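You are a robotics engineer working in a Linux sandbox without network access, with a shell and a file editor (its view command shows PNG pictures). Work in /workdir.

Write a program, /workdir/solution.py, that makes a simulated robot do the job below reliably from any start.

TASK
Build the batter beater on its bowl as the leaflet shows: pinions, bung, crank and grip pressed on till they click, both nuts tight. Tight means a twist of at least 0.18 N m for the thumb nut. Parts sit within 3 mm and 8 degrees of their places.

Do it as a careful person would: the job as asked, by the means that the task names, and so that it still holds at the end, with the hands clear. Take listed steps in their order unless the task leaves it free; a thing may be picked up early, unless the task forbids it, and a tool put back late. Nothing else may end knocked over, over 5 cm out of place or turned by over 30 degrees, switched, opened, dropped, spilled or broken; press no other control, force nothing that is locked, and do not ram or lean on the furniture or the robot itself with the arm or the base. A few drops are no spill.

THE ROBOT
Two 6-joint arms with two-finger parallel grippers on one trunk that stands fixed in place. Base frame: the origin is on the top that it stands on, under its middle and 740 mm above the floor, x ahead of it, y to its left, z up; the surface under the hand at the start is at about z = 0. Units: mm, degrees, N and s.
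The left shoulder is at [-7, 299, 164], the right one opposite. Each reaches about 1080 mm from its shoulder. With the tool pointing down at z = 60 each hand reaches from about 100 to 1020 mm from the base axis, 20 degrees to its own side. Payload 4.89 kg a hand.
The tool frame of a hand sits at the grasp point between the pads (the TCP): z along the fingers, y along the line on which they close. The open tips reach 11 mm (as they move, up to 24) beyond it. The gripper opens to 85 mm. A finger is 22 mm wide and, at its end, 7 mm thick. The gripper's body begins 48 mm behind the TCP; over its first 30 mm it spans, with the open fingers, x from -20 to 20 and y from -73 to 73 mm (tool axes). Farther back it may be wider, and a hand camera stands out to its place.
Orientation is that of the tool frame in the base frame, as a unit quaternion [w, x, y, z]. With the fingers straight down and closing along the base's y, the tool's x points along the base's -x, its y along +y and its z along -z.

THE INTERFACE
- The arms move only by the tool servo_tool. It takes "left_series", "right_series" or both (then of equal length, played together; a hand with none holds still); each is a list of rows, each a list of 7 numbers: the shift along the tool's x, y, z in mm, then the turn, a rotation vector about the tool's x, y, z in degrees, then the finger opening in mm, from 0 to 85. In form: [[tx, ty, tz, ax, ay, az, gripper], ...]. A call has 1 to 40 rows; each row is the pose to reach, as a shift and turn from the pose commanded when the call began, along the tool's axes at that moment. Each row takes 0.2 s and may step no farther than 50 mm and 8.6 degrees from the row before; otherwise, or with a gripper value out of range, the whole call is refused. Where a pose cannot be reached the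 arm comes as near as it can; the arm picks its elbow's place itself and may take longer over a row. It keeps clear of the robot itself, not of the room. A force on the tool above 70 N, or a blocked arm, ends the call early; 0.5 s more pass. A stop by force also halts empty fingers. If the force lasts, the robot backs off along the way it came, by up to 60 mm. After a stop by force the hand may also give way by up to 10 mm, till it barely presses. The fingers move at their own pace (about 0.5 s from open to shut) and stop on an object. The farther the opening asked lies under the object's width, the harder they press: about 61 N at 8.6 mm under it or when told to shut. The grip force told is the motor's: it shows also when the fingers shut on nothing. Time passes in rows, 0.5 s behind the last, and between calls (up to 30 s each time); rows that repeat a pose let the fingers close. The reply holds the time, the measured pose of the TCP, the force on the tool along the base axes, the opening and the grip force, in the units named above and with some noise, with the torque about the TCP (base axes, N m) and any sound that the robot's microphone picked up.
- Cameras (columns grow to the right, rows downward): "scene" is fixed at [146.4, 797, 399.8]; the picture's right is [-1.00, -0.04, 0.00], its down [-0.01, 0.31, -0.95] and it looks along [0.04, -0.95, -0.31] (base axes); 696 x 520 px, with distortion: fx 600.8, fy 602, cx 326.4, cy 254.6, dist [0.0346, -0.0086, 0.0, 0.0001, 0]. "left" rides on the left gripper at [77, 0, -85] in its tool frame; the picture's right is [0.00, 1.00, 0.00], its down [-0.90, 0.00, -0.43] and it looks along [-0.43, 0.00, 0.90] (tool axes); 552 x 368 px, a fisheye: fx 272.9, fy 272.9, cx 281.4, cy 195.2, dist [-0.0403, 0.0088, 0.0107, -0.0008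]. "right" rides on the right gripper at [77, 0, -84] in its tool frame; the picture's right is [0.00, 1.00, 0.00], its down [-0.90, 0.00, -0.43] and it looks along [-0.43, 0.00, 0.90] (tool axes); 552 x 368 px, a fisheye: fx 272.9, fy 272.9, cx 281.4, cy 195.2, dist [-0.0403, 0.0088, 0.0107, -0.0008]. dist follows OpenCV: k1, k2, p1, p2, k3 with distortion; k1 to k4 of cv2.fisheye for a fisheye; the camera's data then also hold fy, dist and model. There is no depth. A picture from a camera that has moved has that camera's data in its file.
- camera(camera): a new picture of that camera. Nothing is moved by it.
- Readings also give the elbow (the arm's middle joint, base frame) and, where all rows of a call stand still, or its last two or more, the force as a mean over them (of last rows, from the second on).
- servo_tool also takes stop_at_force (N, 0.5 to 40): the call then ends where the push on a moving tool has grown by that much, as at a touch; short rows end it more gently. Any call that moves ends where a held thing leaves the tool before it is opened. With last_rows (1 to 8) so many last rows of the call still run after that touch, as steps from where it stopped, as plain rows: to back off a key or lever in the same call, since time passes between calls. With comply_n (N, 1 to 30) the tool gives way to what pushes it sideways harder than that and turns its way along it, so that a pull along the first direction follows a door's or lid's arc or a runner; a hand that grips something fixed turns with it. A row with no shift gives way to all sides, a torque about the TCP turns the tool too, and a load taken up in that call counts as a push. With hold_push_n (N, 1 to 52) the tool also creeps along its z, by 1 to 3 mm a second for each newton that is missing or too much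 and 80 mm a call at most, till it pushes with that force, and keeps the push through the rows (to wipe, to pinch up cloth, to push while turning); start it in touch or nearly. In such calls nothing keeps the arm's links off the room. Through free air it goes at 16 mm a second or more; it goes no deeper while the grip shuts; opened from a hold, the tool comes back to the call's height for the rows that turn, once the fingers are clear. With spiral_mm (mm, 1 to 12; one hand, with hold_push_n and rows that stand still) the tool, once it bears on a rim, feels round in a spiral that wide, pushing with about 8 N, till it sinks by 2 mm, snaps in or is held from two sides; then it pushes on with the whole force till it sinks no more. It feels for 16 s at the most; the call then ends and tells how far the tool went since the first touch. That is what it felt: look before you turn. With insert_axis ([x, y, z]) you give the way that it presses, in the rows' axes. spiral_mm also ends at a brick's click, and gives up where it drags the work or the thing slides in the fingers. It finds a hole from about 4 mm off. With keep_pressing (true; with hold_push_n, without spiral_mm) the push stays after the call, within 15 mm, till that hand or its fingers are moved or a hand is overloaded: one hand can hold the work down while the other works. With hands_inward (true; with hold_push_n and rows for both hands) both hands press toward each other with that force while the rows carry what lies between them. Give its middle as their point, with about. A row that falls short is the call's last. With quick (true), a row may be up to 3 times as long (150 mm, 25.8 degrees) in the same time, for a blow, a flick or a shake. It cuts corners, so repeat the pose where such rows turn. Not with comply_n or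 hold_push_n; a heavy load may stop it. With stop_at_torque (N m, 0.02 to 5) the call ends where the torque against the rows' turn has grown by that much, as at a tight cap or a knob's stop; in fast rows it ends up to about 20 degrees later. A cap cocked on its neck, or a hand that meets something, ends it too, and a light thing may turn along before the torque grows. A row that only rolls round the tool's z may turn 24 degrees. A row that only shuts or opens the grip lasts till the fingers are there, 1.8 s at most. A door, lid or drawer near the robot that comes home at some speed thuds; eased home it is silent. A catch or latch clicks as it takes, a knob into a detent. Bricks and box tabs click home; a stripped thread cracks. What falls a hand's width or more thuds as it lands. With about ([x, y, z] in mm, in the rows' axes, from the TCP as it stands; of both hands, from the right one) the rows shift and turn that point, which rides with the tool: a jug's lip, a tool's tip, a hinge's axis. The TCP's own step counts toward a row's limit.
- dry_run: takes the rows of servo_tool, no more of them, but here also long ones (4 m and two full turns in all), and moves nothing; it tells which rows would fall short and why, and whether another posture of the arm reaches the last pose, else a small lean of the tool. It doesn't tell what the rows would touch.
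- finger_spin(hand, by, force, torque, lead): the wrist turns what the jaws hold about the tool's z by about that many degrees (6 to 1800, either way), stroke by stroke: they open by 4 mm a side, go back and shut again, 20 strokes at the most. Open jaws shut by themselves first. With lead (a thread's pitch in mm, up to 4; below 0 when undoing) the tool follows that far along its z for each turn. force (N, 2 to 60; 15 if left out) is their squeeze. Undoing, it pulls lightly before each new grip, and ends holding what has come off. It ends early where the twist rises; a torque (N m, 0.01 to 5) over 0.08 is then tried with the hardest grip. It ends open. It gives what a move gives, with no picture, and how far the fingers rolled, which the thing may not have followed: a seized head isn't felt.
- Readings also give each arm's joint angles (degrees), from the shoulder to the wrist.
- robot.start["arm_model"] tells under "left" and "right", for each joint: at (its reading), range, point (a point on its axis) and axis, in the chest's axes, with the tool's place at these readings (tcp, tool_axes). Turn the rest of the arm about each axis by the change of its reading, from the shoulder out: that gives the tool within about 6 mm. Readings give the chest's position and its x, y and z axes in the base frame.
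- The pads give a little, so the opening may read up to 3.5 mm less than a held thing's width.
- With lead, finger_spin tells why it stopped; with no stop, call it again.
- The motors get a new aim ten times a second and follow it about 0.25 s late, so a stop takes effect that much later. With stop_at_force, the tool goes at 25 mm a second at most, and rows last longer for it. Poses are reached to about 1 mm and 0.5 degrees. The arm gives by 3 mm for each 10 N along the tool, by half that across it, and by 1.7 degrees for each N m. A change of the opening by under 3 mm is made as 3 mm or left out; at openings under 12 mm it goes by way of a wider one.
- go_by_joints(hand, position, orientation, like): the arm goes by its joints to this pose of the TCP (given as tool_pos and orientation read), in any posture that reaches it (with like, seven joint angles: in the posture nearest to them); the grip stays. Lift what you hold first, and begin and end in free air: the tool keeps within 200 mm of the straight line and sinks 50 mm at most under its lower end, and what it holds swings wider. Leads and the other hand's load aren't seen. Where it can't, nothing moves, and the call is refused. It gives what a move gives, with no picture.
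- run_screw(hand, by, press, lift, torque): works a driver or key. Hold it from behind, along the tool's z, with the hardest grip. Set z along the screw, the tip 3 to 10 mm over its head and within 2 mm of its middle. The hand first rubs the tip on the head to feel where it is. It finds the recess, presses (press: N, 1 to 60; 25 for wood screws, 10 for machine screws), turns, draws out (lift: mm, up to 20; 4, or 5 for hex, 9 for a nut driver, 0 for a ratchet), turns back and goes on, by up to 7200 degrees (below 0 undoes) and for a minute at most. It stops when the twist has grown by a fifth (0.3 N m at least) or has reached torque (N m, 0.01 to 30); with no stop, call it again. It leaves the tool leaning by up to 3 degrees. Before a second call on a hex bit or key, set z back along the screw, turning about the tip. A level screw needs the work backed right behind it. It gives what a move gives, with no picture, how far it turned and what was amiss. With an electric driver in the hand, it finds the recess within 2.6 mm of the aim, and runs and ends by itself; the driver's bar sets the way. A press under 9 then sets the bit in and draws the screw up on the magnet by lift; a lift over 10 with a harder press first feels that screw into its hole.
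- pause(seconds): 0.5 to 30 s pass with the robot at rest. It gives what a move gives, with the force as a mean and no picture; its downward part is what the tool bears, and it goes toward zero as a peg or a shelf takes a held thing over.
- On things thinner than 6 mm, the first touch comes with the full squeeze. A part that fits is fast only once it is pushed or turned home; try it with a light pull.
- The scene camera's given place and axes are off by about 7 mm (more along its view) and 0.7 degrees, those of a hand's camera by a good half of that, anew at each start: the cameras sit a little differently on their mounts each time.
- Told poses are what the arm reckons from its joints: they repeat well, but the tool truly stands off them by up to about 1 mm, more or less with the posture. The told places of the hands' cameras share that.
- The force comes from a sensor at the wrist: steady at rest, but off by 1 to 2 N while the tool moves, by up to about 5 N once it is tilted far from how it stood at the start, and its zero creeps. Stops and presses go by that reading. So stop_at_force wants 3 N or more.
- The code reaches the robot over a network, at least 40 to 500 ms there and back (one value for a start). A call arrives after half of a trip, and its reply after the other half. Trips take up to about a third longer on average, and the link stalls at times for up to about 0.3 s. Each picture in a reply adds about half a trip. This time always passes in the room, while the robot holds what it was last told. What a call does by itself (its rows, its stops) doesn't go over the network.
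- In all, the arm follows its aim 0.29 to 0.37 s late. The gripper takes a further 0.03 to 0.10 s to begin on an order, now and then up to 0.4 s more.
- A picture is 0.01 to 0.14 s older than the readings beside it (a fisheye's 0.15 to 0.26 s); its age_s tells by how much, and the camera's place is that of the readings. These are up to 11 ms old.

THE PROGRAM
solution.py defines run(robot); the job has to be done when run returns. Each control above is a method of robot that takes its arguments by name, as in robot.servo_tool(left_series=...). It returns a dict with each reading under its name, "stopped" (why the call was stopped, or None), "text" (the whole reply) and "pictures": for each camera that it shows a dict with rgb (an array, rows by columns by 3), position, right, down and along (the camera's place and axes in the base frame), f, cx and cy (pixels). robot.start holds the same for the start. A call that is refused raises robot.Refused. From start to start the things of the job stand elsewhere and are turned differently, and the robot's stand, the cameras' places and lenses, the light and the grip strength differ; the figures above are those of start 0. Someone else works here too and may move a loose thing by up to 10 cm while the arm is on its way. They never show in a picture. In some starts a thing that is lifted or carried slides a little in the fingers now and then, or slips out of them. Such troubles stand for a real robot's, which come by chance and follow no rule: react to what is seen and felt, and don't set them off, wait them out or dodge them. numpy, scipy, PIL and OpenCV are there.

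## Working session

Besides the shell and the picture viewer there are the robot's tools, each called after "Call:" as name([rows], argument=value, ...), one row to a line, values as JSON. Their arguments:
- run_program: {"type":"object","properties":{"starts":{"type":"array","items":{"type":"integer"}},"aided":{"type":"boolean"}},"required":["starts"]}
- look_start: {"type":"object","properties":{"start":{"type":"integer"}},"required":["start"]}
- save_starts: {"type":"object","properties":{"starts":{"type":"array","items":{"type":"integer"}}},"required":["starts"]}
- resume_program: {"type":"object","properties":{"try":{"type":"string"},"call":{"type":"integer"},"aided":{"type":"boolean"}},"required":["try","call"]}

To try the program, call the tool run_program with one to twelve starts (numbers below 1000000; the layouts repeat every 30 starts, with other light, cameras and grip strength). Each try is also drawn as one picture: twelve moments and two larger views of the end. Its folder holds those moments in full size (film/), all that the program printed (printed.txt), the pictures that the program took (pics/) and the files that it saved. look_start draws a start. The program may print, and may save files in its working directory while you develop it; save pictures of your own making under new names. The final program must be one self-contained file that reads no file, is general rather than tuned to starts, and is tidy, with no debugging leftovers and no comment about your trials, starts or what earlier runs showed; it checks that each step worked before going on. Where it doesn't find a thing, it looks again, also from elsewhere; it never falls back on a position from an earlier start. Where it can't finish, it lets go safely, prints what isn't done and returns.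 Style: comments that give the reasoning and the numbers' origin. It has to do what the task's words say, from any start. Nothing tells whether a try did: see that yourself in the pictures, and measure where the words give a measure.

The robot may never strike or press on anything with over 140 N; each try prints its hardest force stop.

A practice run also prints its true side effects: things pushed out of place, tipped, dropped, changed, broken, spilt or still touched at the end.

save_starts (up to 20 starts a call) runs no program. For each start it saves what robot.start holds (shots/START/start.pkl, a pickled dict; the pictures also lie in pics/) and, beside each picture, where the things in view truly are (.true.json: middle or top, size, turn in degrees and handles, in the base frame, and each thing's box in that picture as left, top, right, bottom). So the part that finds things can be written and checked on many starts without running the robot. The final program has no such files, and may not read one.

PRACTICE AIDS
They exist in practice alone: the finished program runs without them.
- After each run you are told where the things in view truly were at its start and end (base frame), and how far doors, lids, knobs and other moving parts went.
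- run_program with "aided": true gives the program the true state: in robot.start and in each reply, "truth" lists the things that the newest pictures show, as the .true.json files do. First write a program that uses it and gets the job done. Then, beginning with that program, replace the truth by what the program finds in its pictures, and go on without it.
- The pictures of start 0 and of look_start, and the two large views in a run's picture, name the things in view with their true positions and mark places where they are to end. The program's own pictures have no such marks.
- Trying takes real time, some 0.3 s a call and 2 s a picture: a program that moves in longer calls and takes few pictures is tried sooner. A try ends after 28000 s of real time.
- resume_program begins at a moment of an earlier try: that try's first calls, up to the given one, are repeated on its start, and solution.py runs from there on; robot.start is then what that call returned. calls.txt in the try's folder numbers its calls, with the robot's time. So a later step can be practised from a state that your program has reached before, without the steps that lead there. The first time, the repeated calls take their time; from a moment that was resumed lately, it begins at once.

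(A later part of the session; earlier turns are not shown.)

View /workdir/m.png

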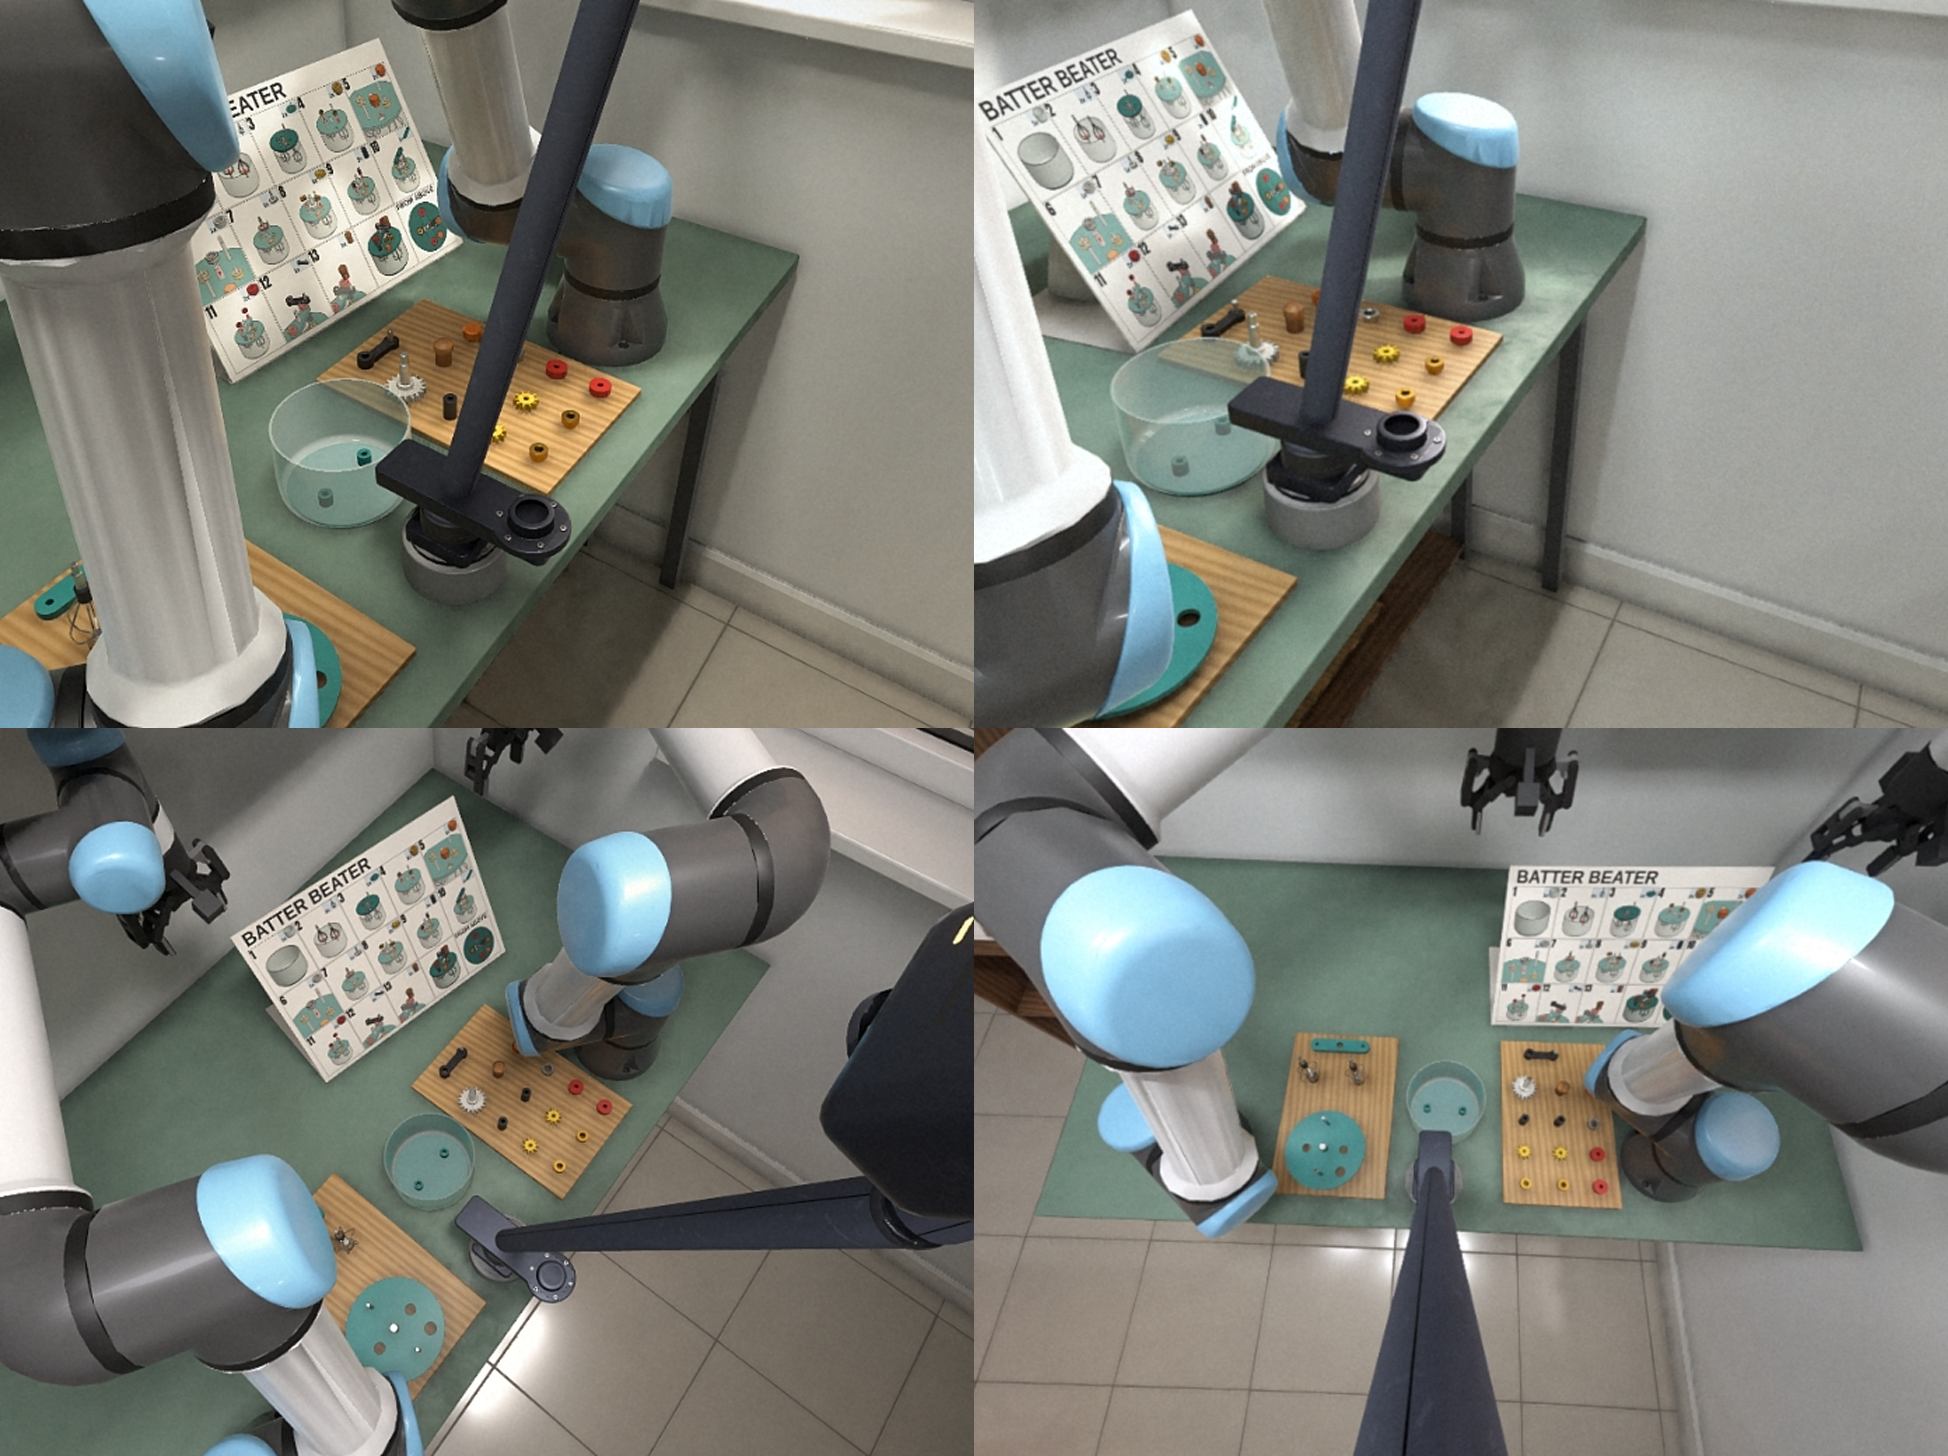

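Call:
save_starts(starts=[20,21,22,23,24,25,26,27,28,29])

```text
shots/20: start.pkl, pics/000_scene.true.json, pics/000_right.true.json, pics/000_left.true.json
shots/21: start.pkl, pics/000_scene.true.json, pics/000_right.true.json, pics/000_left.true.json
shots/22: start.pkl, pics/000_scene.true.json, pics/000_right.true.json, pics/000_left.true.json
shots/23: start.pkl, pics/000_scene.true.json, pics/000_right.true.json, pics/000_left.true.json
shots/24: start.pkl, pics/000_scene.true.json, pics/000_right.true.json, pics/000_left.true.json
shots/25: start.pkl, pics/000_scene.true.json, pics/000_right.true.json, pics/000_left.true.json
shots/26: start.pkl, pics/000_scene.true.json, pics/000_right.true.json, pics/000_left.true.json
shots/27: start.pkl, pics/000_scene.true.json, pics/000_right.true.json, pics/000_left.true.json
shots/28: start.pkl, pics/000_scene.true.json, pics/000_right.true.json, pics/000_left.true.json
shots/29: start.pkl, pics/000_scene.true.json, pics/000_right.true.json, pics/000_left.true.json
```

```bash
cd /workdir; python3 -c "
import json,pickle,collections
for s in range(20,30):
    seen={}
    st=pickle.load(open(f'shots/{s}/start.pkl','rb'))
    for c in ['scene','left','right']:
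        for t in json.load(open(f'shots/{s}/pics/000_{c}.true.json'))['things']:
            if t['name'] in ('whisking bowl','gear deck','drive gear','batter beater leaflet','gear bridge'): seen[t['name']]=(t['centre'][:2],t['yaw'])
    print(s, st['left_tool_pos'], st['right_tool_pos'],seen)
"
mkdir -p dev; cat > dev/base.py <<'EOF'
import math, time, pickle
import numpy as np, cv2
from scipy.spatial.transform import Rotation as Rot

def quat2R(q): return Rot.from_quat([q[1], q[2], q[3], q[0]]).as_matrix()
def R2quat(R):
    q = Rot.from_matrix(R).as_quat(); return [q[3], q[0], q[1], q[2]]
DOWN = np.diag([-1., 1., -1.])
def rz(a): return Rot.from_euler('z', a, degrees=True).as_matrix()
def ry(a): return Rot.from_euler('y', a, degrees=True).as_matrix()
def rx(a): return Rot.from_euler('x', a, degrees=True).as_matrix()
def down(yaw=0, pitch=0): return rz(yaw) @ ry(-pitch) @ DOWN

class Bot:
    def __init__(s, robot):
        s.r = robot; s.last = dict(robot.start); s.grip = {h: min(85., s.last[h+'_finger_gap']) for h in ('left', 'right')}; s.n = 0
    def upd(s, rep, show=True):
        s.last.update(rep); s.rep = rep
        if show: print('   ', {k: v for k, v in rep.items() if k not in ('text', 'pictures', 'truth', 'chest axes', 'chest position')}, list(rep.get('pictures') or {}))
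        return rep
    def pose(s, h): return np.array(s.last[h+'_tool_pos'], float), quat2R(s.last[h+'_orientation'])
    def rows(s, h, way, grip=None, step=40., astep=8.):
        p0, R0 = s.pose(h); g = s.grip[h] if grip is None else grip
        out = []; p, R = p0, R0
        for p1, R1 in way:
            p1 = np.array(p1, float); R1 = R if R1 is None else R1
            rv = Rot.from_matrix(R.T @ R1).as_rotvec()
            n = max(1, math.ceil(np.linalg.norm(p1-p)/step), math.ceil(np.degrees(np.linalg.norm(rv))/astep))
            for i in range(1, n+1):
                pi = p + (p1-p)*i/n; Ri = R @ Rot.from_rotvec(rv*i/n).as_matrix()
                out.append([*map(float, R0.T @ (pi-p0)), *map(float, Rot.from_matrix(R0.T @ Ri).as_rotvec(degrees=True)), float(g)])
            p, R = p1, R1
        return out
    def go(s, h, *way, grip=None, step=40., **kw):
        rows = s.rows(h, way, grip, step)
        if grip is not None: s.grip[h] = grip
        if len(rows) > 40:
            s.upd(s.r.servo_tool(**{h+'_series': rows[:40]}, **kw), False); return s.go(h, way[-1], step=step, **kw)
        print('go', h, np.round(way[-1][0], 1))
        return s.upd(s.r.servo_tool(**{h+'_series': rows}, **kw))
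    def dry(s, h, *way):
        rep = s.r.dry_run(**{h+'_series': s.rows(h, way, None, 100, 20)}); print('dry', h, np.round(way[-1][0]), rep['text']); return rep
    def pic(s, h, name):
        rep = s.r.camera(camera=h); s.upd(rep, False)
        d = dict(rep['pictures'][h]); 
        if h != 'scene': d['tool'] = s.pose(h)
        d['truth'] = rep.get('truth')
        pickle.dump(d, open(name+'.pkl', 'wb')); return d
EOF
cat > dev/e1.py <<'EOF'
def run(robot):
    b = Bot(robot)
    p, R = b.pose('left')
    rep = b.go('left', ([p[0], p[1], 420], None)); print(rep['text'])
    p, R = b.pose('right')
    b.go('right', ([p[0], p[1], 420], None))
    R = down(0, 38)
    cam = np.array([77, 0, -85.]); n = np.array([-0.892, 0, 0.452]); up = np.array([0.452, 0, 0.892])
    c = np.array([418, -244, 133.])
    b.go('left', ([250, -100, 420], R))
    k = 0
    for (v, u, d) in [(0, 0, 260), (80, 130, 160), (80, 0, 160), (80, -110, 160), (-20, -110, 170), (-20, 0, 170), (-20, 130, 170)]:
        t = c + up*v + np.array([0, u, 0]) + n*d - R @ cam
        t[2] = max(t[2], 135)
        print(b.dry('left', (t, R)))
        b.go('left', (t, R)); b.pic('left', f'leaf{k}'); k += 1
    print(b.rep['text'])
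EOF
cat dev/base.py dev/e1.py > solution.py
```

```text
20 [466.8, -86.4, 293.6] [267.4, -658.6, 389.2] {'whisking bowl': ([136.0, -17.0], -86.0), 'gear deck': ([50.0, 189.0], -90.0), 'drive gear': ([188.0, -168.0], -90.0), 'gear bridge': ([260.0, 188.0], 0.0)}
21 [384.5, -57.4, 347.4] [275.2, -665.1, 266.5] {'whisking bowl': ([173.0, -22.0], -86.0), 'gear deck': ([52.0, 200.0], -90.0), 'drive gear': ([188.0, -168.0], -90.0), 'gear bridge': ([262.0, 200.0], 0.0)}
22 [385.9, -45.0, 354.1] [417.2, -606.9, 350.9] {'whisking bowl': ([165.0, -17.0], -109.0), 'gear deck': ([54.0, 214.0], -90.0), 'drive gear': ([188.0, -168.0], -90.0), 'gear bridge': ([264.0, 213.0], 0.0)}
23 [386.7, -38.0, 369.3] [434.4, -488.2, 294.7] {'whisking bowl': ([150.0, -24.0], -86.0), 'gear deck': ([52.0, 200.0], -90.0), 'drive gear': ([188.0, -168.0], -90.0), 'gear bridge': ([262.0, 200.0], 0.0)}
24 [560.2, -25.4, 305.8] [425.0, -644.3, 286.5] {'whisking bowl': ([147.0, 22.0], -89.0), 'gear deck': ([52.0, 231.0], -91.0), 'drive gear': ([188.0, -168.0], -90.0), 'gear bridge': ([262.0, 228.0], -1.0)}
25 [595.7, -52.8, 268.4] [419.2, -635.6, 294.9] {'whisking bowl': ([139.0, -26.0], -84.0), 'gear deck': ([54.0, 218.0], -94.0), 'drive gear': ([188.0, -168.0], -90.0), 'gear bridge': ([264.0, 205.0], -4.0)}
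26 [385.6, -50.9, 361.9] [517.0, -537.8, 342.2] {'whisking bowl': ([185.0, -13.0], -81.0), 'gear deck': ([52.0, 200.0], -90.0), 'drive gear': ([188.0, -168.0], -90.0), 'gear bridge': ([262.0, 200.0], 0.0)}
27 [467.3, -83.4, 321.8] [440.0, -458.1, 271.9] {'whisking bowl': ([169.0, -1.0], -88.0), 'gear deck': ([55.0, 228.0], -94.0), 'drive gear': ([188.0, -168.0], -90.0), 'gear bridge': ([264.0, 212.0], -4.0)}
28 [465.2, -93.5, 328.6] [392.1, -596.9, 366.7] {'whisking bowl': ([161.0, -17.0], -78.0), 'gear deck': ([52.0, 200.0], -90.0), 'drive gear': ([188.0, -168.0], -90.0), 'gear bridge': ([262.0, 200.0], 0.0)}
29 [560.2, -33.7, 313.2] [391.8, -507.1, 269.6] {'whisking bowl': ([151.0, -30.0], -95.0), 'gear deck': ([52.0, 184.0], -91.0), 'drive gear': ([188.0, -168.0], -90.0), 'gear bridge': ([262.0, 182.0], -1.0), 'batter beater leaflet': ([464.0, -272.0], -106.0)}
```

Call:
run_program(starts=[4], aided=true)

```text
start 4: the program ran to its end; ended at 25 s after 24 calls; force stops 0; side effects: none; picture: runs/004_start4/film.png
truly, at the start (base frame, mm): whisking bowl middle [133.0, 44.0, 44.0], turned -93.0 degrees; wire whisk head middle [192.0, 294.0, 64.0], turned -90.0 degrees; gear deck middle [52.0, 250.0, 39.0], turned -90.0 degrees; beater bush middle [5.0, -114.0, 17.0], turned -90.0 degrees; bridge post middle [121.0, -114.0, 24.0], turned -90.0 degrees; beater bush middle [5.0, -180.0, 17.0], turned -90.0 degrees; bridge post middle [121.0, -180.0, 24.0], turned -90.0 degrees; drive gear middle [188.0, -118.0, 38.0], turned -90.0 degrees; gear bridge middle [262.0, 250.0, 15.0], turned 0.0 degrees; thumb nut middle [5.0, -246.0, 17.0], turned -90.0 degrees; small pinion middle [63.0, -180.0, 15.0], turned -90.0 degrees; thumb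 nut middle [63.0, -246.0, 17.0], turned -90.0 degrees; beater crank middle [258.0, -154.0, 22.0], turned -90.0 degrees; crank grip middle [185.0, -188.0, 27.0], turned -90.0 degrees; filler bung middle [185.0, -248.0, 19.0], turned -90.0 degrees; batter beater leaflet middle [446.0, -244.0, 133.0], turned -88.0 degrees
truly, at the end (base frame, mm): whisking bowl middle [133.0, 44.0, 44.0], turned -93.0 degrees; wire whisk head middle [192.0, 294.0, 64.0], turned -90.0 degrees; wire whisk head middle [192.0, 204.0, 64.0], turned -90.0 degrees; gear deck middle [52.0, 250.0, 39.0], turned -90.0 degrees; beater bush middle [5.0, -114.0, 17.0], turned -90.0 degrees; bridge post middle [121.0, -114.0, 24.0], turned -90.0 degrees; beater bush middle [5.0, -180.0, 17.0], turned -90.0 degrees; bridge post middle [121.0, -180.0, 24.0], turned -90.0 degrees; drive gear middle [188.0, -118.0, 38.0], turned -90.0 degrees; gear bridge middle [262.0, 250.0, 15.0], turned 0.0 degrees; thumb nut middle [5.0, -246.0, 17.0], turned -90.0 degrees; small pinion middle [63.0, -180.0, 15.0], turned -90.0 degrees; thumb nut middle [63.0, -246.0, 17.0], turned -90.0 degrees; beater crank middle [258.0, -154.0, 22.0], turned -90.0 degrees; crank grip middle [185.0, -188.0, 27.0], turned -90.0 degrees; filler bung middle [185.0, -248.0, 19.0], turned -90.0 degrees
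: 0, 'foot_top_z': [10.0, 24.0]}, {'name': 'bridge post', 'centre': [121.0, -114.0, 24.0], 'size': [16.0, 15.0, 27.0], 'yaw': -90.0, 'tilt': 0, 'foot_top_z': [10.0, 37.0]}, {'name': 'beater bush', 'centre': [5.0, -180.0, 17.0], 'size': [20.0, 19.0, 14.0], 'yaw': -90.0, 'tilt': 0, 'foot_top_z': [10.0, 24.0]}, {'name': 'bridge post', 'centre': [121.0, -180.0, 24.0], 'size': [16.0, 15.0, 27.0], 'yaw': -90.0, 'tilt': 0, 'foot_top_z': [10.0, 37.0]}, {'name': 'drive gear', 'centre': [188.0, -118.0, 38.0], 'size': [48.0, 47.0, 56.0], 'yaw': -90.0, 'tilt': 0, 'foot_top_z': [10.0, 66.0]}, {'name': 'gear bridge', 'centre': [262.0, 250.0, 15.0], 'size': [26.0, 118.0, 9.0], 'yaw': 0.0, 'tilt': 0, 'foot_top_z': [10.0, 19.0]}, {'name': 'thumb nut', 'centre': [5.0, -246.0, 17.0], 'size': [26.0, 25.0, 14.0], 'yaw': -90.0, 'tilt': 0, 'foot_top_z': [10.0, 24.0]}, {'name': 'small pinion', 'centre': [63.0, -180.0, 15.0], 'size': [28.0, 29.0, 10.0], 'yaw': -90.0, 'tilt': 0, 'foot_top_z': [10.0, 20.0]}, {'name': 'thumb nut', 'centre': [63.0, -246.0, 17.0], 'size': [26.0, 25.0, 14.0], 'yaw': -90.0, 'tilt': 0, 'foot_top_z': [10.0, 24.0]}, {'name': 'beater crank', 'centre': [258.0, -154.0, 22.0], 'size': [68.0, 20.0, 24.0], 'yaw': -90.0, 'tilt': 0, 'foot_top_z': [10.0, 34.0]}, {'name': 'crank grip', 'centre': [185.0, -188.0, 27.0], 'size': [24.0, 24.0, 33.0], 'yaw': -90.0, 'tilt': 0, 'foot_top_z': [10.0, 43.0]}, {'name': 'filler bung', 'centre': [185.0, -248.0, 19.0], 'size': [24.0, 24.0, 17.0], 'yaw': -90.0, 'tilt': 0, 'foot_top_z': [10.0, 27.0]}, {'name': 'batter beater leaflet', 'centre': [446.0, -244.0, 133.0], 'size': [420.0, 193.0, 265.0], 'yaw': -88.0, 'tilt': 0, 'foot_top_z': [0.0, 265.0]}], 'pictures': {}}
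go left [ 370.3 -114.   172.4]
    {'stopped': None, 'time_s': 24.4, 'left_tool_pos': [370.7, -114.1, 172.7], 'left_orientation': [0.326, -0.001, 0.946, -0.001], 'left_force': [-2.6, 1.2, -1.9], 'left_moment': [-0.19, -0.45, -0.15], 'left_finger_gap': 85.2, 'left_gripper_force': 0.0, 'left_joint angles': [59.2, 19.0, 0.0, 108.7, 149.5, 121.9, 53.0], 'left_elbow': [124.8, 298.0, 566.0], 'right_tool_pos': [378.5, -482.9, 419.9], 'right_orientation': [0.0, 0.0, 1.0, 0.0], 'right_force': [0.2, 0.2, -0.2], 'right_moment': [-0.05, 0.02, 0.0], 'right_finger_gap': 85.2, 'right_gripper_force': 0.0, 'right_joint angles': [-35.6, -25.0, 0.0, 98.3, 73.2, 90.0, -35.6], 'right_elbow': [-81.9, -309.8, 548.8], "left joints allow a turn about the tool's z of": [220.0, -120.0]} []
taken
```

```bash
cd /workdir; ls runs/004_start4 runs/004_start4/pics; cat runs/004_start4/calls.txt | cut -c1-200; cut -c1-900 runs/004_start4/printed.txt | head -40
cat > dev/vis.py <<'EOF'
import pickle, numpy as np, cv2
def project(d, P):
    P = np.asarray(P, float) - d['position']
    x, y, z = P @ d['right'], P @ d['down'], P @ d['along']
    r = np.hypot(x, y); th = np.arctan2(r, z); k = d['dist']; t2 = th*th
    s = th*(1+t2*(k[0]+t2*(k[1]+t2*(k[2]+t2*k[3]))))/np.maximum(r, 1e-9)
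    return np.stack([d['cx']+d['f']*x*s, d['cy']+d['fy']*y*s], -1)
def rect(d, o, u, v, w, h, s):
    X, Y = np.meshgrid(np.arange(-w/2, w/2, 1/s), np.arange(-h/2, h/2, 1/s))
    P = np.array(o) + X[..., None]*np.array(u) + Y[..., None]*np.array(v)
    m = project(d, P).astype(np.float32)
    return cv2.remap(d['rgb'][..., ::-1], m[..., 0], m[..., 1], cv2.INTER_CUBIC)
def load(p): return pickle.load(open(p, 'rb'))
EOF
python3 -c "
import sys; sys.path.insert(0,'dev')
from vis import *
ims=[cv2.resize(load(f'runs/004_start4/leaf{k}.pkl')['rgb'][::-1,::-1,::-1],None,fx=1.7,fy=1.7,interpolation=cv2.INTER_CUBIC) for k in range(1,7)]
cv2.imwrite('m.png',np.vstack([np.hstack(ims[i*2:i*2+2]) for i in range(3)]))
"
```

```text
runs/004_start4:
calls.txt
film
film.png
leaf0.pkl
leaf1.pkl
leaf2.pkl
leaf3.pkl
leaf4.pkl
leaf5.pkl
leaf6.pkl
pics
printed.txt
solution.py

runs/004_start4/pics:
000_left.json
000_left.png
000_right.json
000_right.png
000_scene.json
000_scene.png
007_left.json
007_left.png
011_left.json
011_left.png
014_left.json
014_left.png
018_left.json
018_left.png
021_left.json
021_left.png
025_left.json
025_left.png
028_left.json
028_left.png
1 1.7 s servo_tool
2 3.3 s servo_tool
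3 6.0 s servo_tool
4 6.5 s dry_run
5 7.9 s servo_tool
6 8.2 s camera
7 8.8 s dry_run
8 11.1 s servo_tool
9 11.5 s camera
10 12.1 s dry_run
11 13.9 s servo_tool
12 14.3 s camera
13 14.9 s dry_run
14 16.5 s servo_tool
15 16.9 s camera
16 17.5 s dry_run
17 19.1 s servo_tool
18 19.5 s camera
19 20.1 s dry_run
20 21.7 s servo_tool
21 22.1 s camera
22 22.6 s dry_run
23 24.4 s servo_tool
24 24.9 s camera
go left [ 551.8 -101.1  420. ]
    {'stopped': None, 'time_s': 1.7, 'left_tool_pos': [551.3, -100.8, 420.1], 'left_orientation': [0.0, 0.0, 1.0, 0.0], 'left_force': [-0.2, -0.2, -0.7], 'left_moment': [0.01, -0.03, -0.01], 'left_finger_gap': 85.2, 'left_gripper_force': 0.0, 'left_joint angles': [35.9, 34.4, 0.0, 33.6, 68.0, 90.0, 35.9], 'left_elbow': [249.9, 273.9, 514.9], 'right_tool_pos': [378.5, -483.2, 322.4], 'right_orientation': [0.0, 0.0, 1.0, 0.0], 'right_force': [-0.3, -0.1, 0.1], 'right_moment': [0.02, -0.04, 0.01], 'right_finger_gap': 85.2, 'right_gripper_force': 0.1, 'right_joint angles': [-35.6, -27.4, 0.0, 114.0, 86.6, 90.0, -35.6], 'right_elbow': [-95.0, -300.9, 541.0], "left joints allow a turn about the tool's z of": [210.0, -140.0]} []
time_s: 1.7
left_tool_pos: [551.3, -100.8, 420.1]
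left_orientation: [0.0, 0.0, 1.0, 0.0]
left_force: [-0.2, -0.2, -0.7]
left_moment: [0.01, -0.03, -0.01]
left_finger_gap: 85.2
left_gripper_force: 0.0
left_joint angles: [35.9, 34.4, 0.0, 33.6, 68.0, 90.0, 35.9]
left_elbow: [249.9, 273.9, 514.9]
right_tool_pos: [378.5, -483.2, 322.4]
right_orientation: [0.0, 0.0, 1.0, 0.0]
right_force: [-0.3, -0.1, 0.1]
right_moment: [0.02, -0.04, 0.01]
right_finger_gap: 85.2
right_gripper_force: 0.1
right_joint angles: [-35.6, -27.4, 0.0, 114.0, 86.6, 90.0, -35.6]
right_elbow: [-95.0, -300.9, 541.0]
left joints allow a turn about the tool's z of: [210.0, -140.0]
chest position: [-0.0, -0.0, 163.9]
chest axes: [[1.0, 0.0, 0.0], [0.0, 1.0, 0.0], [0.0, 0.0, 1.0]]
go right [ 378.5 -483.2  420. ]
    {'stopped': None, 'time_s': 3.3, 'left_tool_pos': [551.3, -100.9, 420.2], 'left_orientation': [0.0, 0.0, 1.0, 0.0], 'left_force': [0.0, -0.1, -0.4], 'left_moment': [-0.01, 0.01, 0.0], 'left_finger_gap': 85.2, 'left_gripper_force': 0.0, 'left_joint angles': [35.9, 34.5, 0.0, 33.4, 67.8, 90.0, 35.9], 'left_elbow': [250.9, 273.2, 514.2], 'right_tool_pos': [378.4, -483.0, 420.0], 'right_orientation': [0.0, 0.0, 1.0, 0.0], 'right_force': [-0.1, 0.1, -0.2], 'right_moment': [-0.03, -0.03, 0.0], 'right_finger_gap': 85.2, 'right_gripper_force': 0.1, 'right_joint angles': [-35.6, -25.1, 0.0, 98.3, 73.3, 90.0, -35.6], 'right_elbow': [-81.9, -309.8, 548.8], "right joints allow a turn about the tool's z of": [210.0, -140.0]} []
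go left [ 250 -100  420]
    {'stopped': None, 'time_s': 6.0, 'left_tool_pos': [249.9, -100.4, 420.4], 'left_orientation': [0.325, -0.001, 0.946, 0.0], 'left_force': [-2.0, 1.2, -1.7], 'left_moment': [-0.15, -0.35, -0.17], 'left_finger_gap': 85.2, 'left_gripper_force': 0.0, 'left_joint angles': [70.6, 2.2, 0.0, 88.2, 104.8, 125.5, 66.1], 'left_elbow': [59.0, 403.0, 589.2], 'right_tool_pos': [378.4, -483.0, 419.9], 'right_orientation': [0.0, 0.0, 1.0, 0.0], 'right_force': [-0.2, 0.5, -0.4], 'right_moment': [-0.08, -0.04, 0.0], 'right_finger_gap': 85.2, 'right_gripper_force': 0.0, 'right_joint angles': [-35.6, -25.0, 0.0, 98.3, 73.3, 90.0, -35.6], 'right_elbow': [-81.9, -309.8, 548.8], "left joints allow a turn about the tool's z of": [240.0, -110.0]} []
dry left [ 299. -244.  231.] left hand would fall short: row 1, 2, 3 (row 1: the arm would meet the other arm; short by 39.0 mm and 0.0 degrees; no clear posture reaches the last pose from here; it does with the tool turned by [-12.0, 0.0, -9.0] degrees about the base axes)
{'stopped': None, 'text': 'left hand would fall short: row 1, 2, 3 (row 1: the arm would meet the other arm; short by 39.0 mm and 0.0 degrees; no clear posture reaches the last pose from here; it does with the tool turned by [-12.0, 0.0, -9.0] degrees about the base axes)', 'left hand would fall short': 'row 1, 2, 3 (row 1: the arm would meet the other arm; short by 39.0 mm and 0.0 degrees; no clear posture reaches the last pose from here; it does with the tool turned by [-12.0, 0.0, -9.0] degrees about the base axes)', 'truth': [{'name': 'whisking bowl', 'centre': [133.0, 44.0, 44.0], 'size': [140.0, 140.0, 88.0], 'yaw': -93.0, 'tilt': 0, 'foot_top_z': [0.0, 88.0]}, {'name': 'wire whisk head', 'centre': [192.0, 294.0, 64.0], 'size': [49.0, 44.0, 108.0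], 'yaw': -90.0, 'tilt': 0, 'foot_top_z': [10.0, 118.0]}, {'name': 'gear deck', 'centre': [52.0, 250.0, 39.0], 'size': [146.0, 146.0, 58.0
go left [ 299.1 -244.   230.9]
    {'stopped': None, 'time_s': 7.9, 'left_tool_pos': [259.2, -125.5, 387.1], 'left_orientation': [0.325, -0.001, 0.946, 0.0], 'left_force': [-2.5, 1.9, -1.6], 'left_moment': [-0.24, -0.39, -0.21], 'left_finger_gap': 85.2, 'left_gripper_force': 0.0, 'left_joint angles': [70.6, 6.0, 0.0, 89.0, 109.4, 125.5, 66.0], 'left_elbow': [68.2, 376.2, 587.0], 'left hand out of reach, approached as far as the arm can': 'row 2 (row 2: the arm would meet the other arm; short by 27.0 mm and 0.0 degrees)', 'right_tool_pos': [378.4, -483.1, 420.0], 'right_orientation': [0.0, 0.0, 1.0, 0.0], 'right_force': [-0.1, 0.1, -0.6], 'right_moment': [-0.03, -0.01, -0.01], 'right_finger_gap': 85.2, 'right_gripper_force': 0.2, 'right_joint angles': [-35.6, -25.0, 0.0, 98.3, 73.3, 90.0, -35.6], 'right_elbow': [-81.9, -309.8, 548.8], "left joints allow a turn about the tool's z of": [240.0, -110.0]} []
dry left [ 424. -114.  257.] every row is in reach
{'stopped': None, 'text': 'every row is in reach', 'every row is in reach': '', 'truth': [{'name': 'whisking bowl', 'centre': [133.0, 44.0, 44.0], 'size': [140.0, 140.0, 88.0], 'yaw': -93.0, 'tilt': 0, 'foot_top_z': [0.0, 88.0]}, {'name': 'wire whisk head', 'centre': [192.0, 294.0, 64.0], 'size': [49.0, 44.0, 108.0], 'yaw': -90.0, 'tilt': 0, 'foot_top_z': [10.0, 118.0]}, {'name': 'wire whisk head', 'centre': [192.0, 204.0, 64.0], 'size': [49.0, 44.0, 108.0], 'yaw': -90.0, 'tilt': 0, 'foot_top_z': [10.0, 118.0]}, {'name': 'gear deck', 'centre': [52.0, 250.0, 39.0], 'size': [146.0, 146.0, 58.0], 'yaw': -90.0, 'tilt': 0, 'foot_top_z': [10.0, 68.0]}, {'name': 'beater bush', 'centre': [5.0,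 -114.0, 17.0], 'size': [20.0, 19.0, 14.0], 'yaw': -90.0, 'tilt': 0, 'foot_top_z': [10.0, 24.0]}, {'name': 'bridge post', 'centre': [121.0, -114.0, 24.0], 'size': [16.0, 15.0, 27.0], 'yaw': -90.0, 'tilt': 0
go left [ 424.4 -114.   257.1]
    {'stopped': None, 'time_s': 11.1, 'left_tool_pos': [424.2, -114.1, 257.1], 'left_orientation': [0.325, -0.001, 0.946, 0.0], 'left_force': [-2.9, 1.6, -1.7], 'left_moment': [-0.21, -0.45, -0.19], 'left_finger_gap': 85.2, 'left_gripper_force': 0.1, 'left_joint angles': [54.6, 15.6, 0.0, 99.5, 139.4, 120.0, 48.0], 'left_elbow': [119.8, 323.1, 573.1], 'right_tool_pos': [378.5, -483.0, 419.9], 'right_orientation': [0.0, 0.0, 1.0, 0.0], 'right_force': [-0.2, 0.4, -0.4], 'right_moment': [-0.07, -0.03, 0.0], 'right_finger_gap': 85.2, 'right_gripper_force': 0.0, 'right_joint angles': [-35.6, -25.0, 0.0, 98.3, 73.3, 90.0, -35.6], 'right_elbow': [-81.9, -309.8, 548.8], "left joints allow a turn about the tool's z of": [220.0, -120.0]} []
dry left [ 424. -244.  257.] every row is in reach
{'stopped': None, 'text': 'every row is in reach', 'every row is in reach': '', 'truth': [{'name': 'whisking bowl', 'centre': [133.0, 44.0, 44.0], 'size': [140.0, 140.0, 88.0], 'yaw': -93.0, 'tilt': 0, 'foot_top_z': [0.0, 88.0]}, {'name': 'wire whisk head', 'centre': [192.0, 294.0, 64.0], 'size': [49.0, 44.0, 108.0], 'yaw': -90.0, 'tilt': 0, 'foot_top_z': [10.0, 118.0]}, {'name': 'gear deck', 'centre': [52.0, 250.0, 39.0], 'size': [146.0, 146.0, 58.0], 'yaw': -90.0, 'tilt': 0, 'foot_top_z': [10.0, 68.0]}, {'name': 'beater bush', 'centre': [5.0, -114.0, 17.0], 'size': [20.0, 19.0, 14.0], 'yaw': -90.0, 'tilt': 0, 'foot_top_z': [10.0, 24.0]}, {'name': 'bridge post', 'centre': [121.0, -114.0, 24.0], 'size': [16.0, 15.0, 27.0], 'yaw': -90.0, 'tilt': 0, 'foot_top_z':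 [10.0, 37.0]}, {'name': 'beater bush', 'centre': [5.0, -180.0, 17.0], 'size': [20.0, 19.0, 14.0], 'yaw': -90.0, 'tilt': 0, 'foot
go left [ 424.4 -244.   257.1]
    {'stopped': None, 'time_s': 13.9, 'left_tool_pos': [424.3, -243.7, 257.0], 'left_orientation': [0.326, 0.001, 0.945, 0.0], 'left_force': [-2.7, 1.7, -1.8], 'left_moment': [-0.2, -0.44, -0.22], 'left_finger_gap': 85.2, 'left_gripper_force': 0.0, 'left_joint angles': [61.0, 30.7, 0.0, 76.7, 128.3, 122.6, 54.7], 'left_elbow': [158.9, 227.2, 529.1], 'right_tool_pos': [378.4, -483.1, 419.9], 'right_orientation': [0.0, 0.0, 1.0, 0.0], 'right_force': [0.1, 0.1, -0.3], 'right_moment': [-0.04, 0.0, 0.0], 'right_finger_gap': 85.2, 'right_gripper_force': 0.0, 'right_joint angles': [-35.6, -25.0, 0.0, 98.3, 73.3, 90.0, -35.6], 'right_elbow': [-81.9, -309.8, 548.8], "left joints allow a turn about the tool's z of": [230.0, -120.0]} []
dry left [ 424. -354.  257.] every row is in reach
{'stopped': None, 'text': 'every row is in reach', 'every row is in reach': '', 'truth': [{'name': 'whisking bowl', 'centre': [133.0, 44.0, 44.0], 'size': [140.0, 140.0, 88.0], 'yaw': -93.0, 'tilt': 0, 'foot_top_z': [0.0, 88.0]}, {'name': 'wire whisk head', 'centre': [192.0, 294.0, 64.0], 'size': [49.0, 44.0, 108.0], 'yaw': -90.0, 'tilt': 0, 'foot_top_z': [10.0, 118.0]}, {'name': 'gear deck', 'centre': [52.0, 250.0, 39.0], 'size': [146.0, 146.0, 58.0], 'yaw': -90.0, 'tilt': 0, 'foot_top_z': [10.0, 68.0]}, {'name': 'beater bush', 'centre': [5.0, -114.0, 17.0], 'size': [20.0, 19.0, 14.0], 'yaw': -90.0, 'tilt': 0, 'foot_top_z': [10.0, 24.0]}, {'name': 'bridge post', 'centre': [121.0, -114.0, 24.0], 'size': [16.0, 15.0, 27.0], 'yaw': -90.0, 'tilt': 0, 'foot_top_z': [10.0, 37.0]}, {'name': 'beater bush', 'centre': [5.0, -180.0, 17.0], 'size': [20.0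, 19.0, 14.0], 'yaw': -90.0, 'tilt': 0, 'foot
```

View /workdir/m.png

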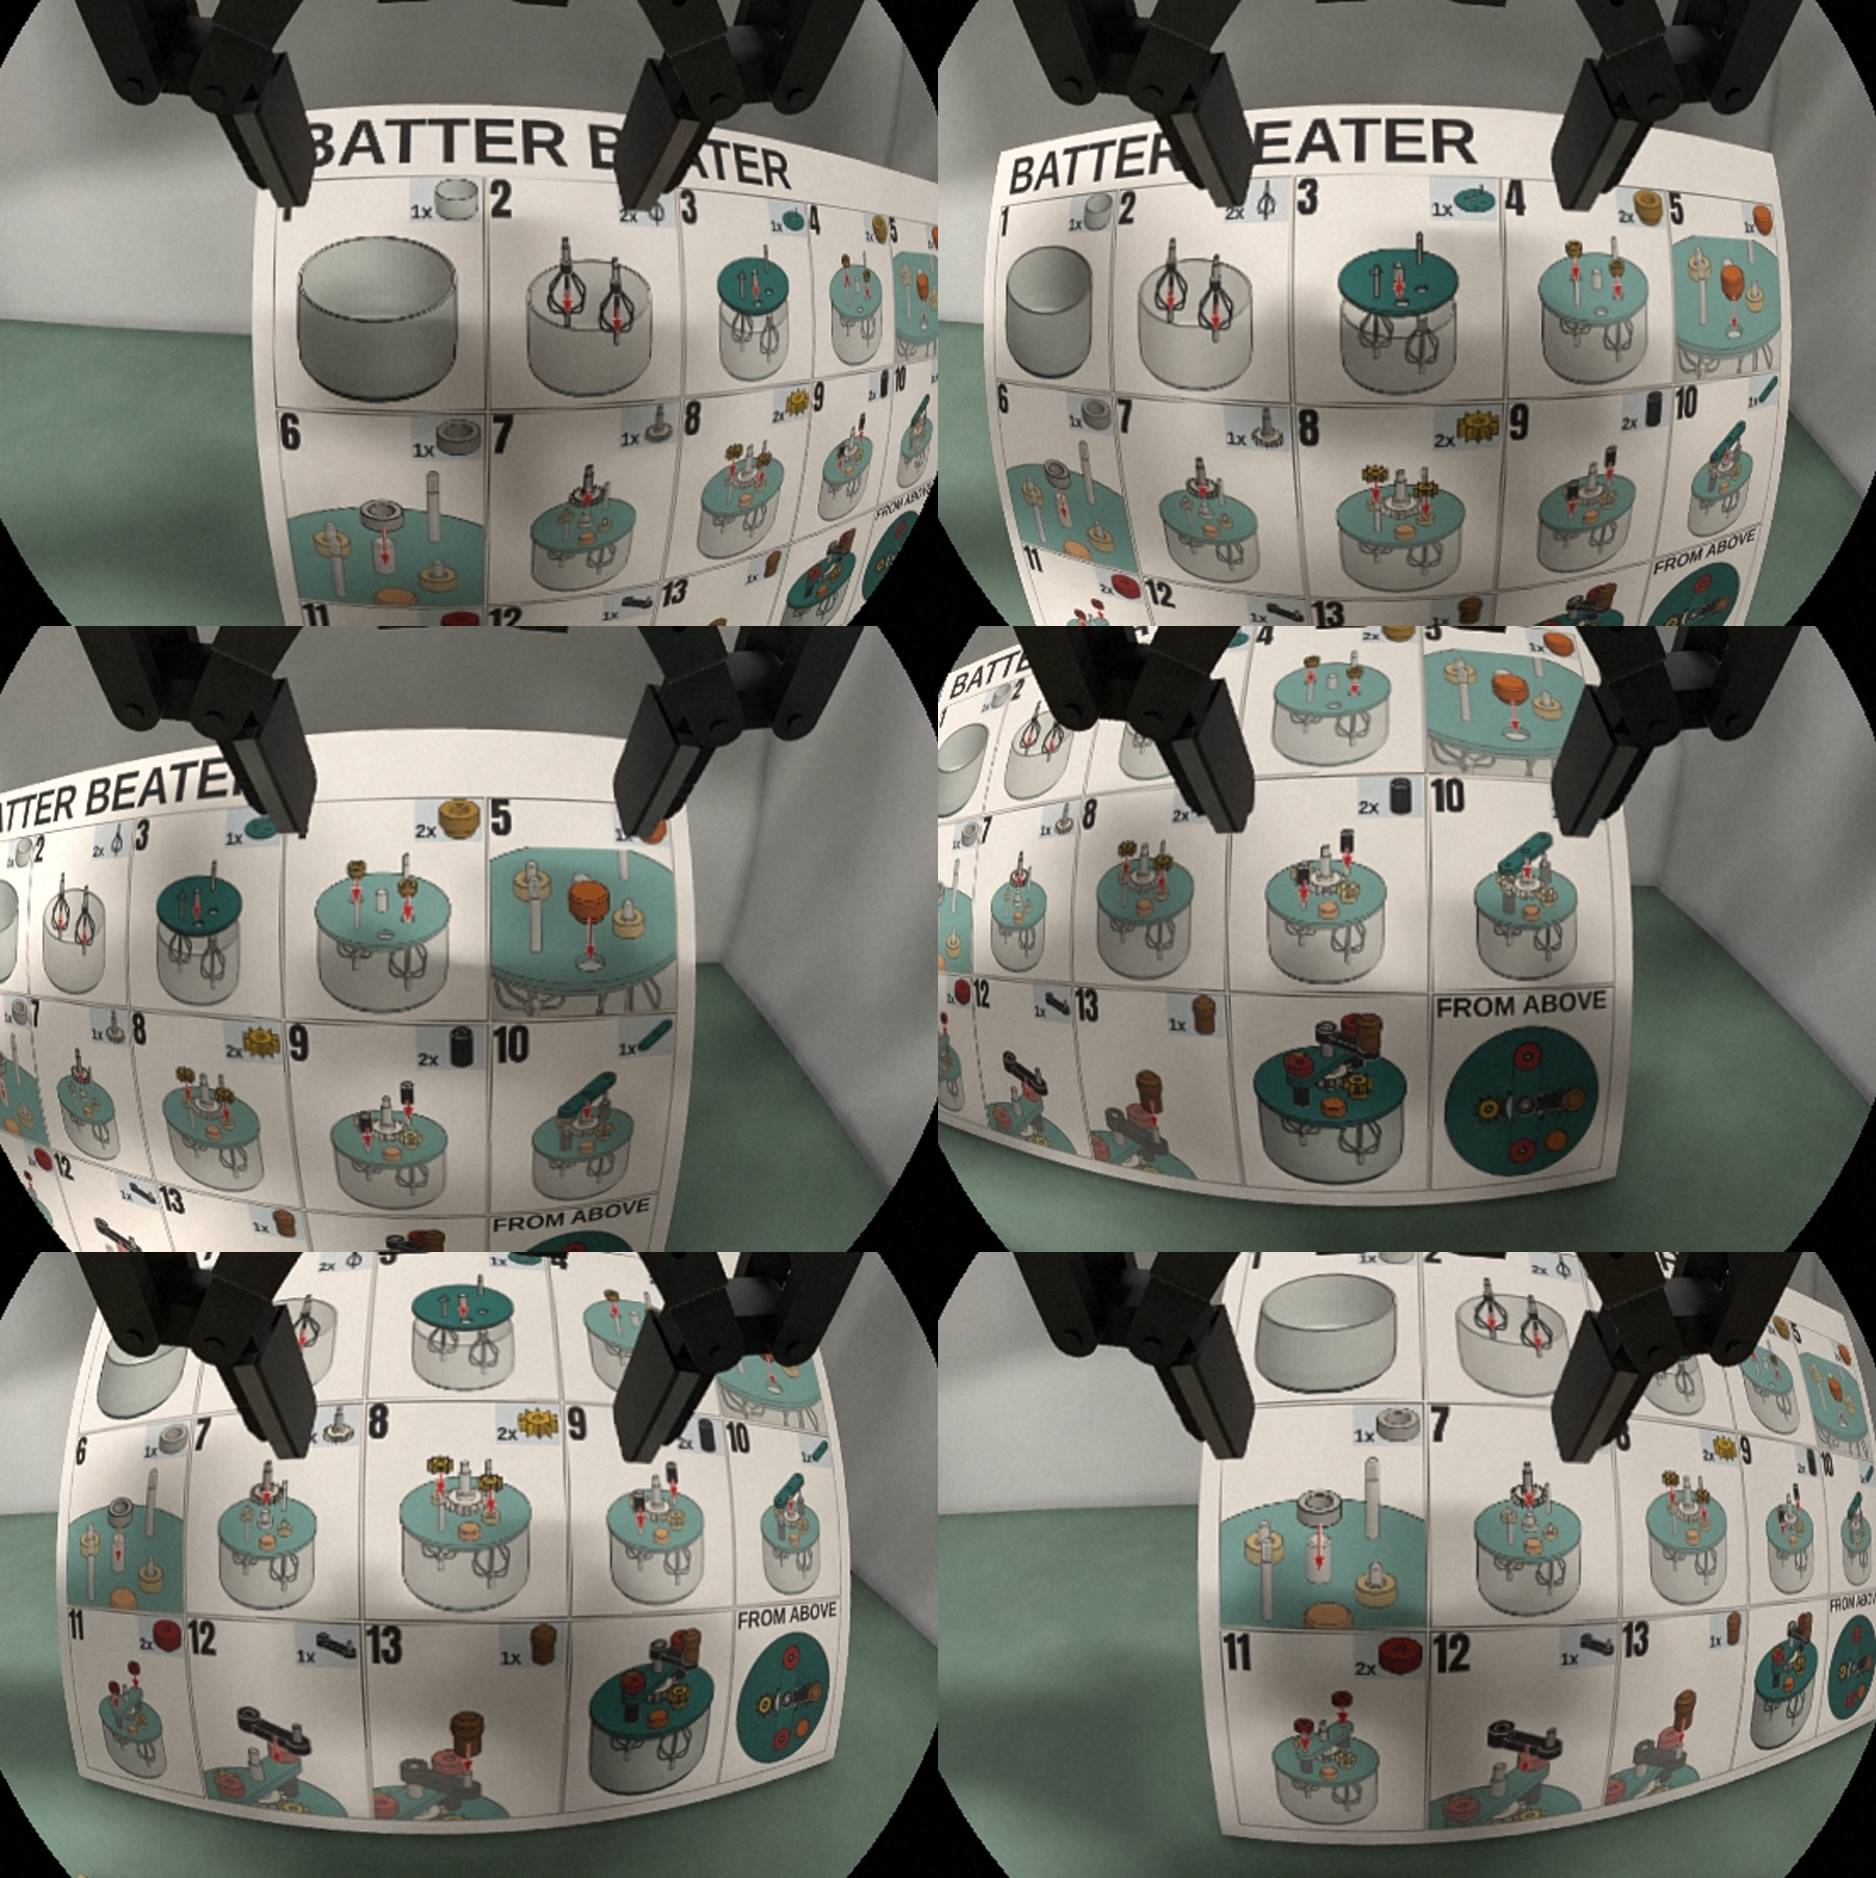

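```bash
cd /workdir; python3 - <<'EOF'
import re
s=open('dev/base.py').read()
s=s.replace("""        if show: print('   ', {k: v for k, v in rep.items() if k not in ('text', 'pictures', 'truth', 'chest axes', 'chest position')}, list(rep.get('pictures') or {}))""",
"""        if show:
            h = s.h; o = 'left' if h == 'right' else 'right'
            print('   ', {k.replace(h+'_', ''): v for k, v in rep.items() if k not in ('text', 'pictures', 'truth', 'chest axes', 'chest position', h+'_elbow') and not k.startswith(o+'_') and 'allow a turn' not in k and v is not None})""")
s=s.replace("        rows = s.rows(h, way, grip, step)\n","        rows = s.rows(h, way, grip, step); s.h = h\n")
open('dev/base.py','w').write(s)
EOF
cat > dev/e2.py <<'EOF'
CAM = np.array([77, 0, -85.])
def run(robot):
    b = Bot(robot)
    for h in ('left', 'right'):
        p, R = b.pose(h); b.go(h, ([p[0], p[1], 430], None))
    b.go('right', ([380, -400, 520], down(0)), ([220, -220, 640], down(45)), ([0, -200, 680], down(90)))
    b.pic('scene', 's0')
    L = 'left'
    b.go(L, ([260, -60, 400], down(-45)), ([150, -150, 260], down(-90)))
    k = 0
    def shot(h, p, yaw, pitch=0):
        nonlocal k
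        b.go(h, (p, down(yaw, pitch))); robot.pause(seconds=0.5); b.pic(h, f'v{k:02d}'); k += 1
    shot(L, [150, -200, 220], -90)
    shot(L, [130, -260, 120], -90)
    for x, y, z in [(30, -250, 50), (30, -300, 50), (90, -300, 60), (90, -250, 60), (150, -250, 85), (185, -300, 70), (258, -270, 60), (258, -230, 60), (188, -235, 85)]:
        shot(L, [x, y, z], -90)
    shot(L, [188, -200, 120], -90)
    shot(L, [200, -200, 90], -180)
    shot(L, [130, -170, 90], -180)
    shot(L, [130, -280, 90], -180)
    shot(L, [130, -200, 160], -180)
    shot(L, [150, -15, 160], -180)
    shot(L, [150, -15, 120], -135)
    shot(L, [150, -60, 120], -90)
    b.pic('scene', 's1')
    b.go(L, ([200, 60, 350], down(-90)), ([160, 200, 600], down(-90)), ([0, 200, 680], down(-90)))
    Rr = 'right'
    b.go(Rr, ([160, -200, 600], down(90)), ([200, -60, 350], down(90)), ([160, 150, 260], down(90)))
    shot(Rr, [160, 220, 260], 90)
    shot(Rr, [60, 260, 150], 90)
    shot(Rr, [60, 260, 90], 90)
    shot(Rr, [60, 200, 90], 90)
    shot(Rr, [60, 200, 150], 90)
    shot(Rr, [192, 230, 150], 90)
    shot(Rr, [192, 155, 145], 90)
    shot(Rr, [262, 260, 145], 90)
    shot(Rr, [270, 200, 145], 180)
    shot(Rr, [275, 200, 130], 180, 40)
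    shot(Rr, [275, 155, 100], 180, 40)
    shot(Rr, [275, 200, 160], 180)
    shot(Rr, [130, 200, 160], 180)
    b.pic('scene', 's2')
EOF
cat dev/base.py dev/e2.py > solution.py
```

```text
(no output)
```

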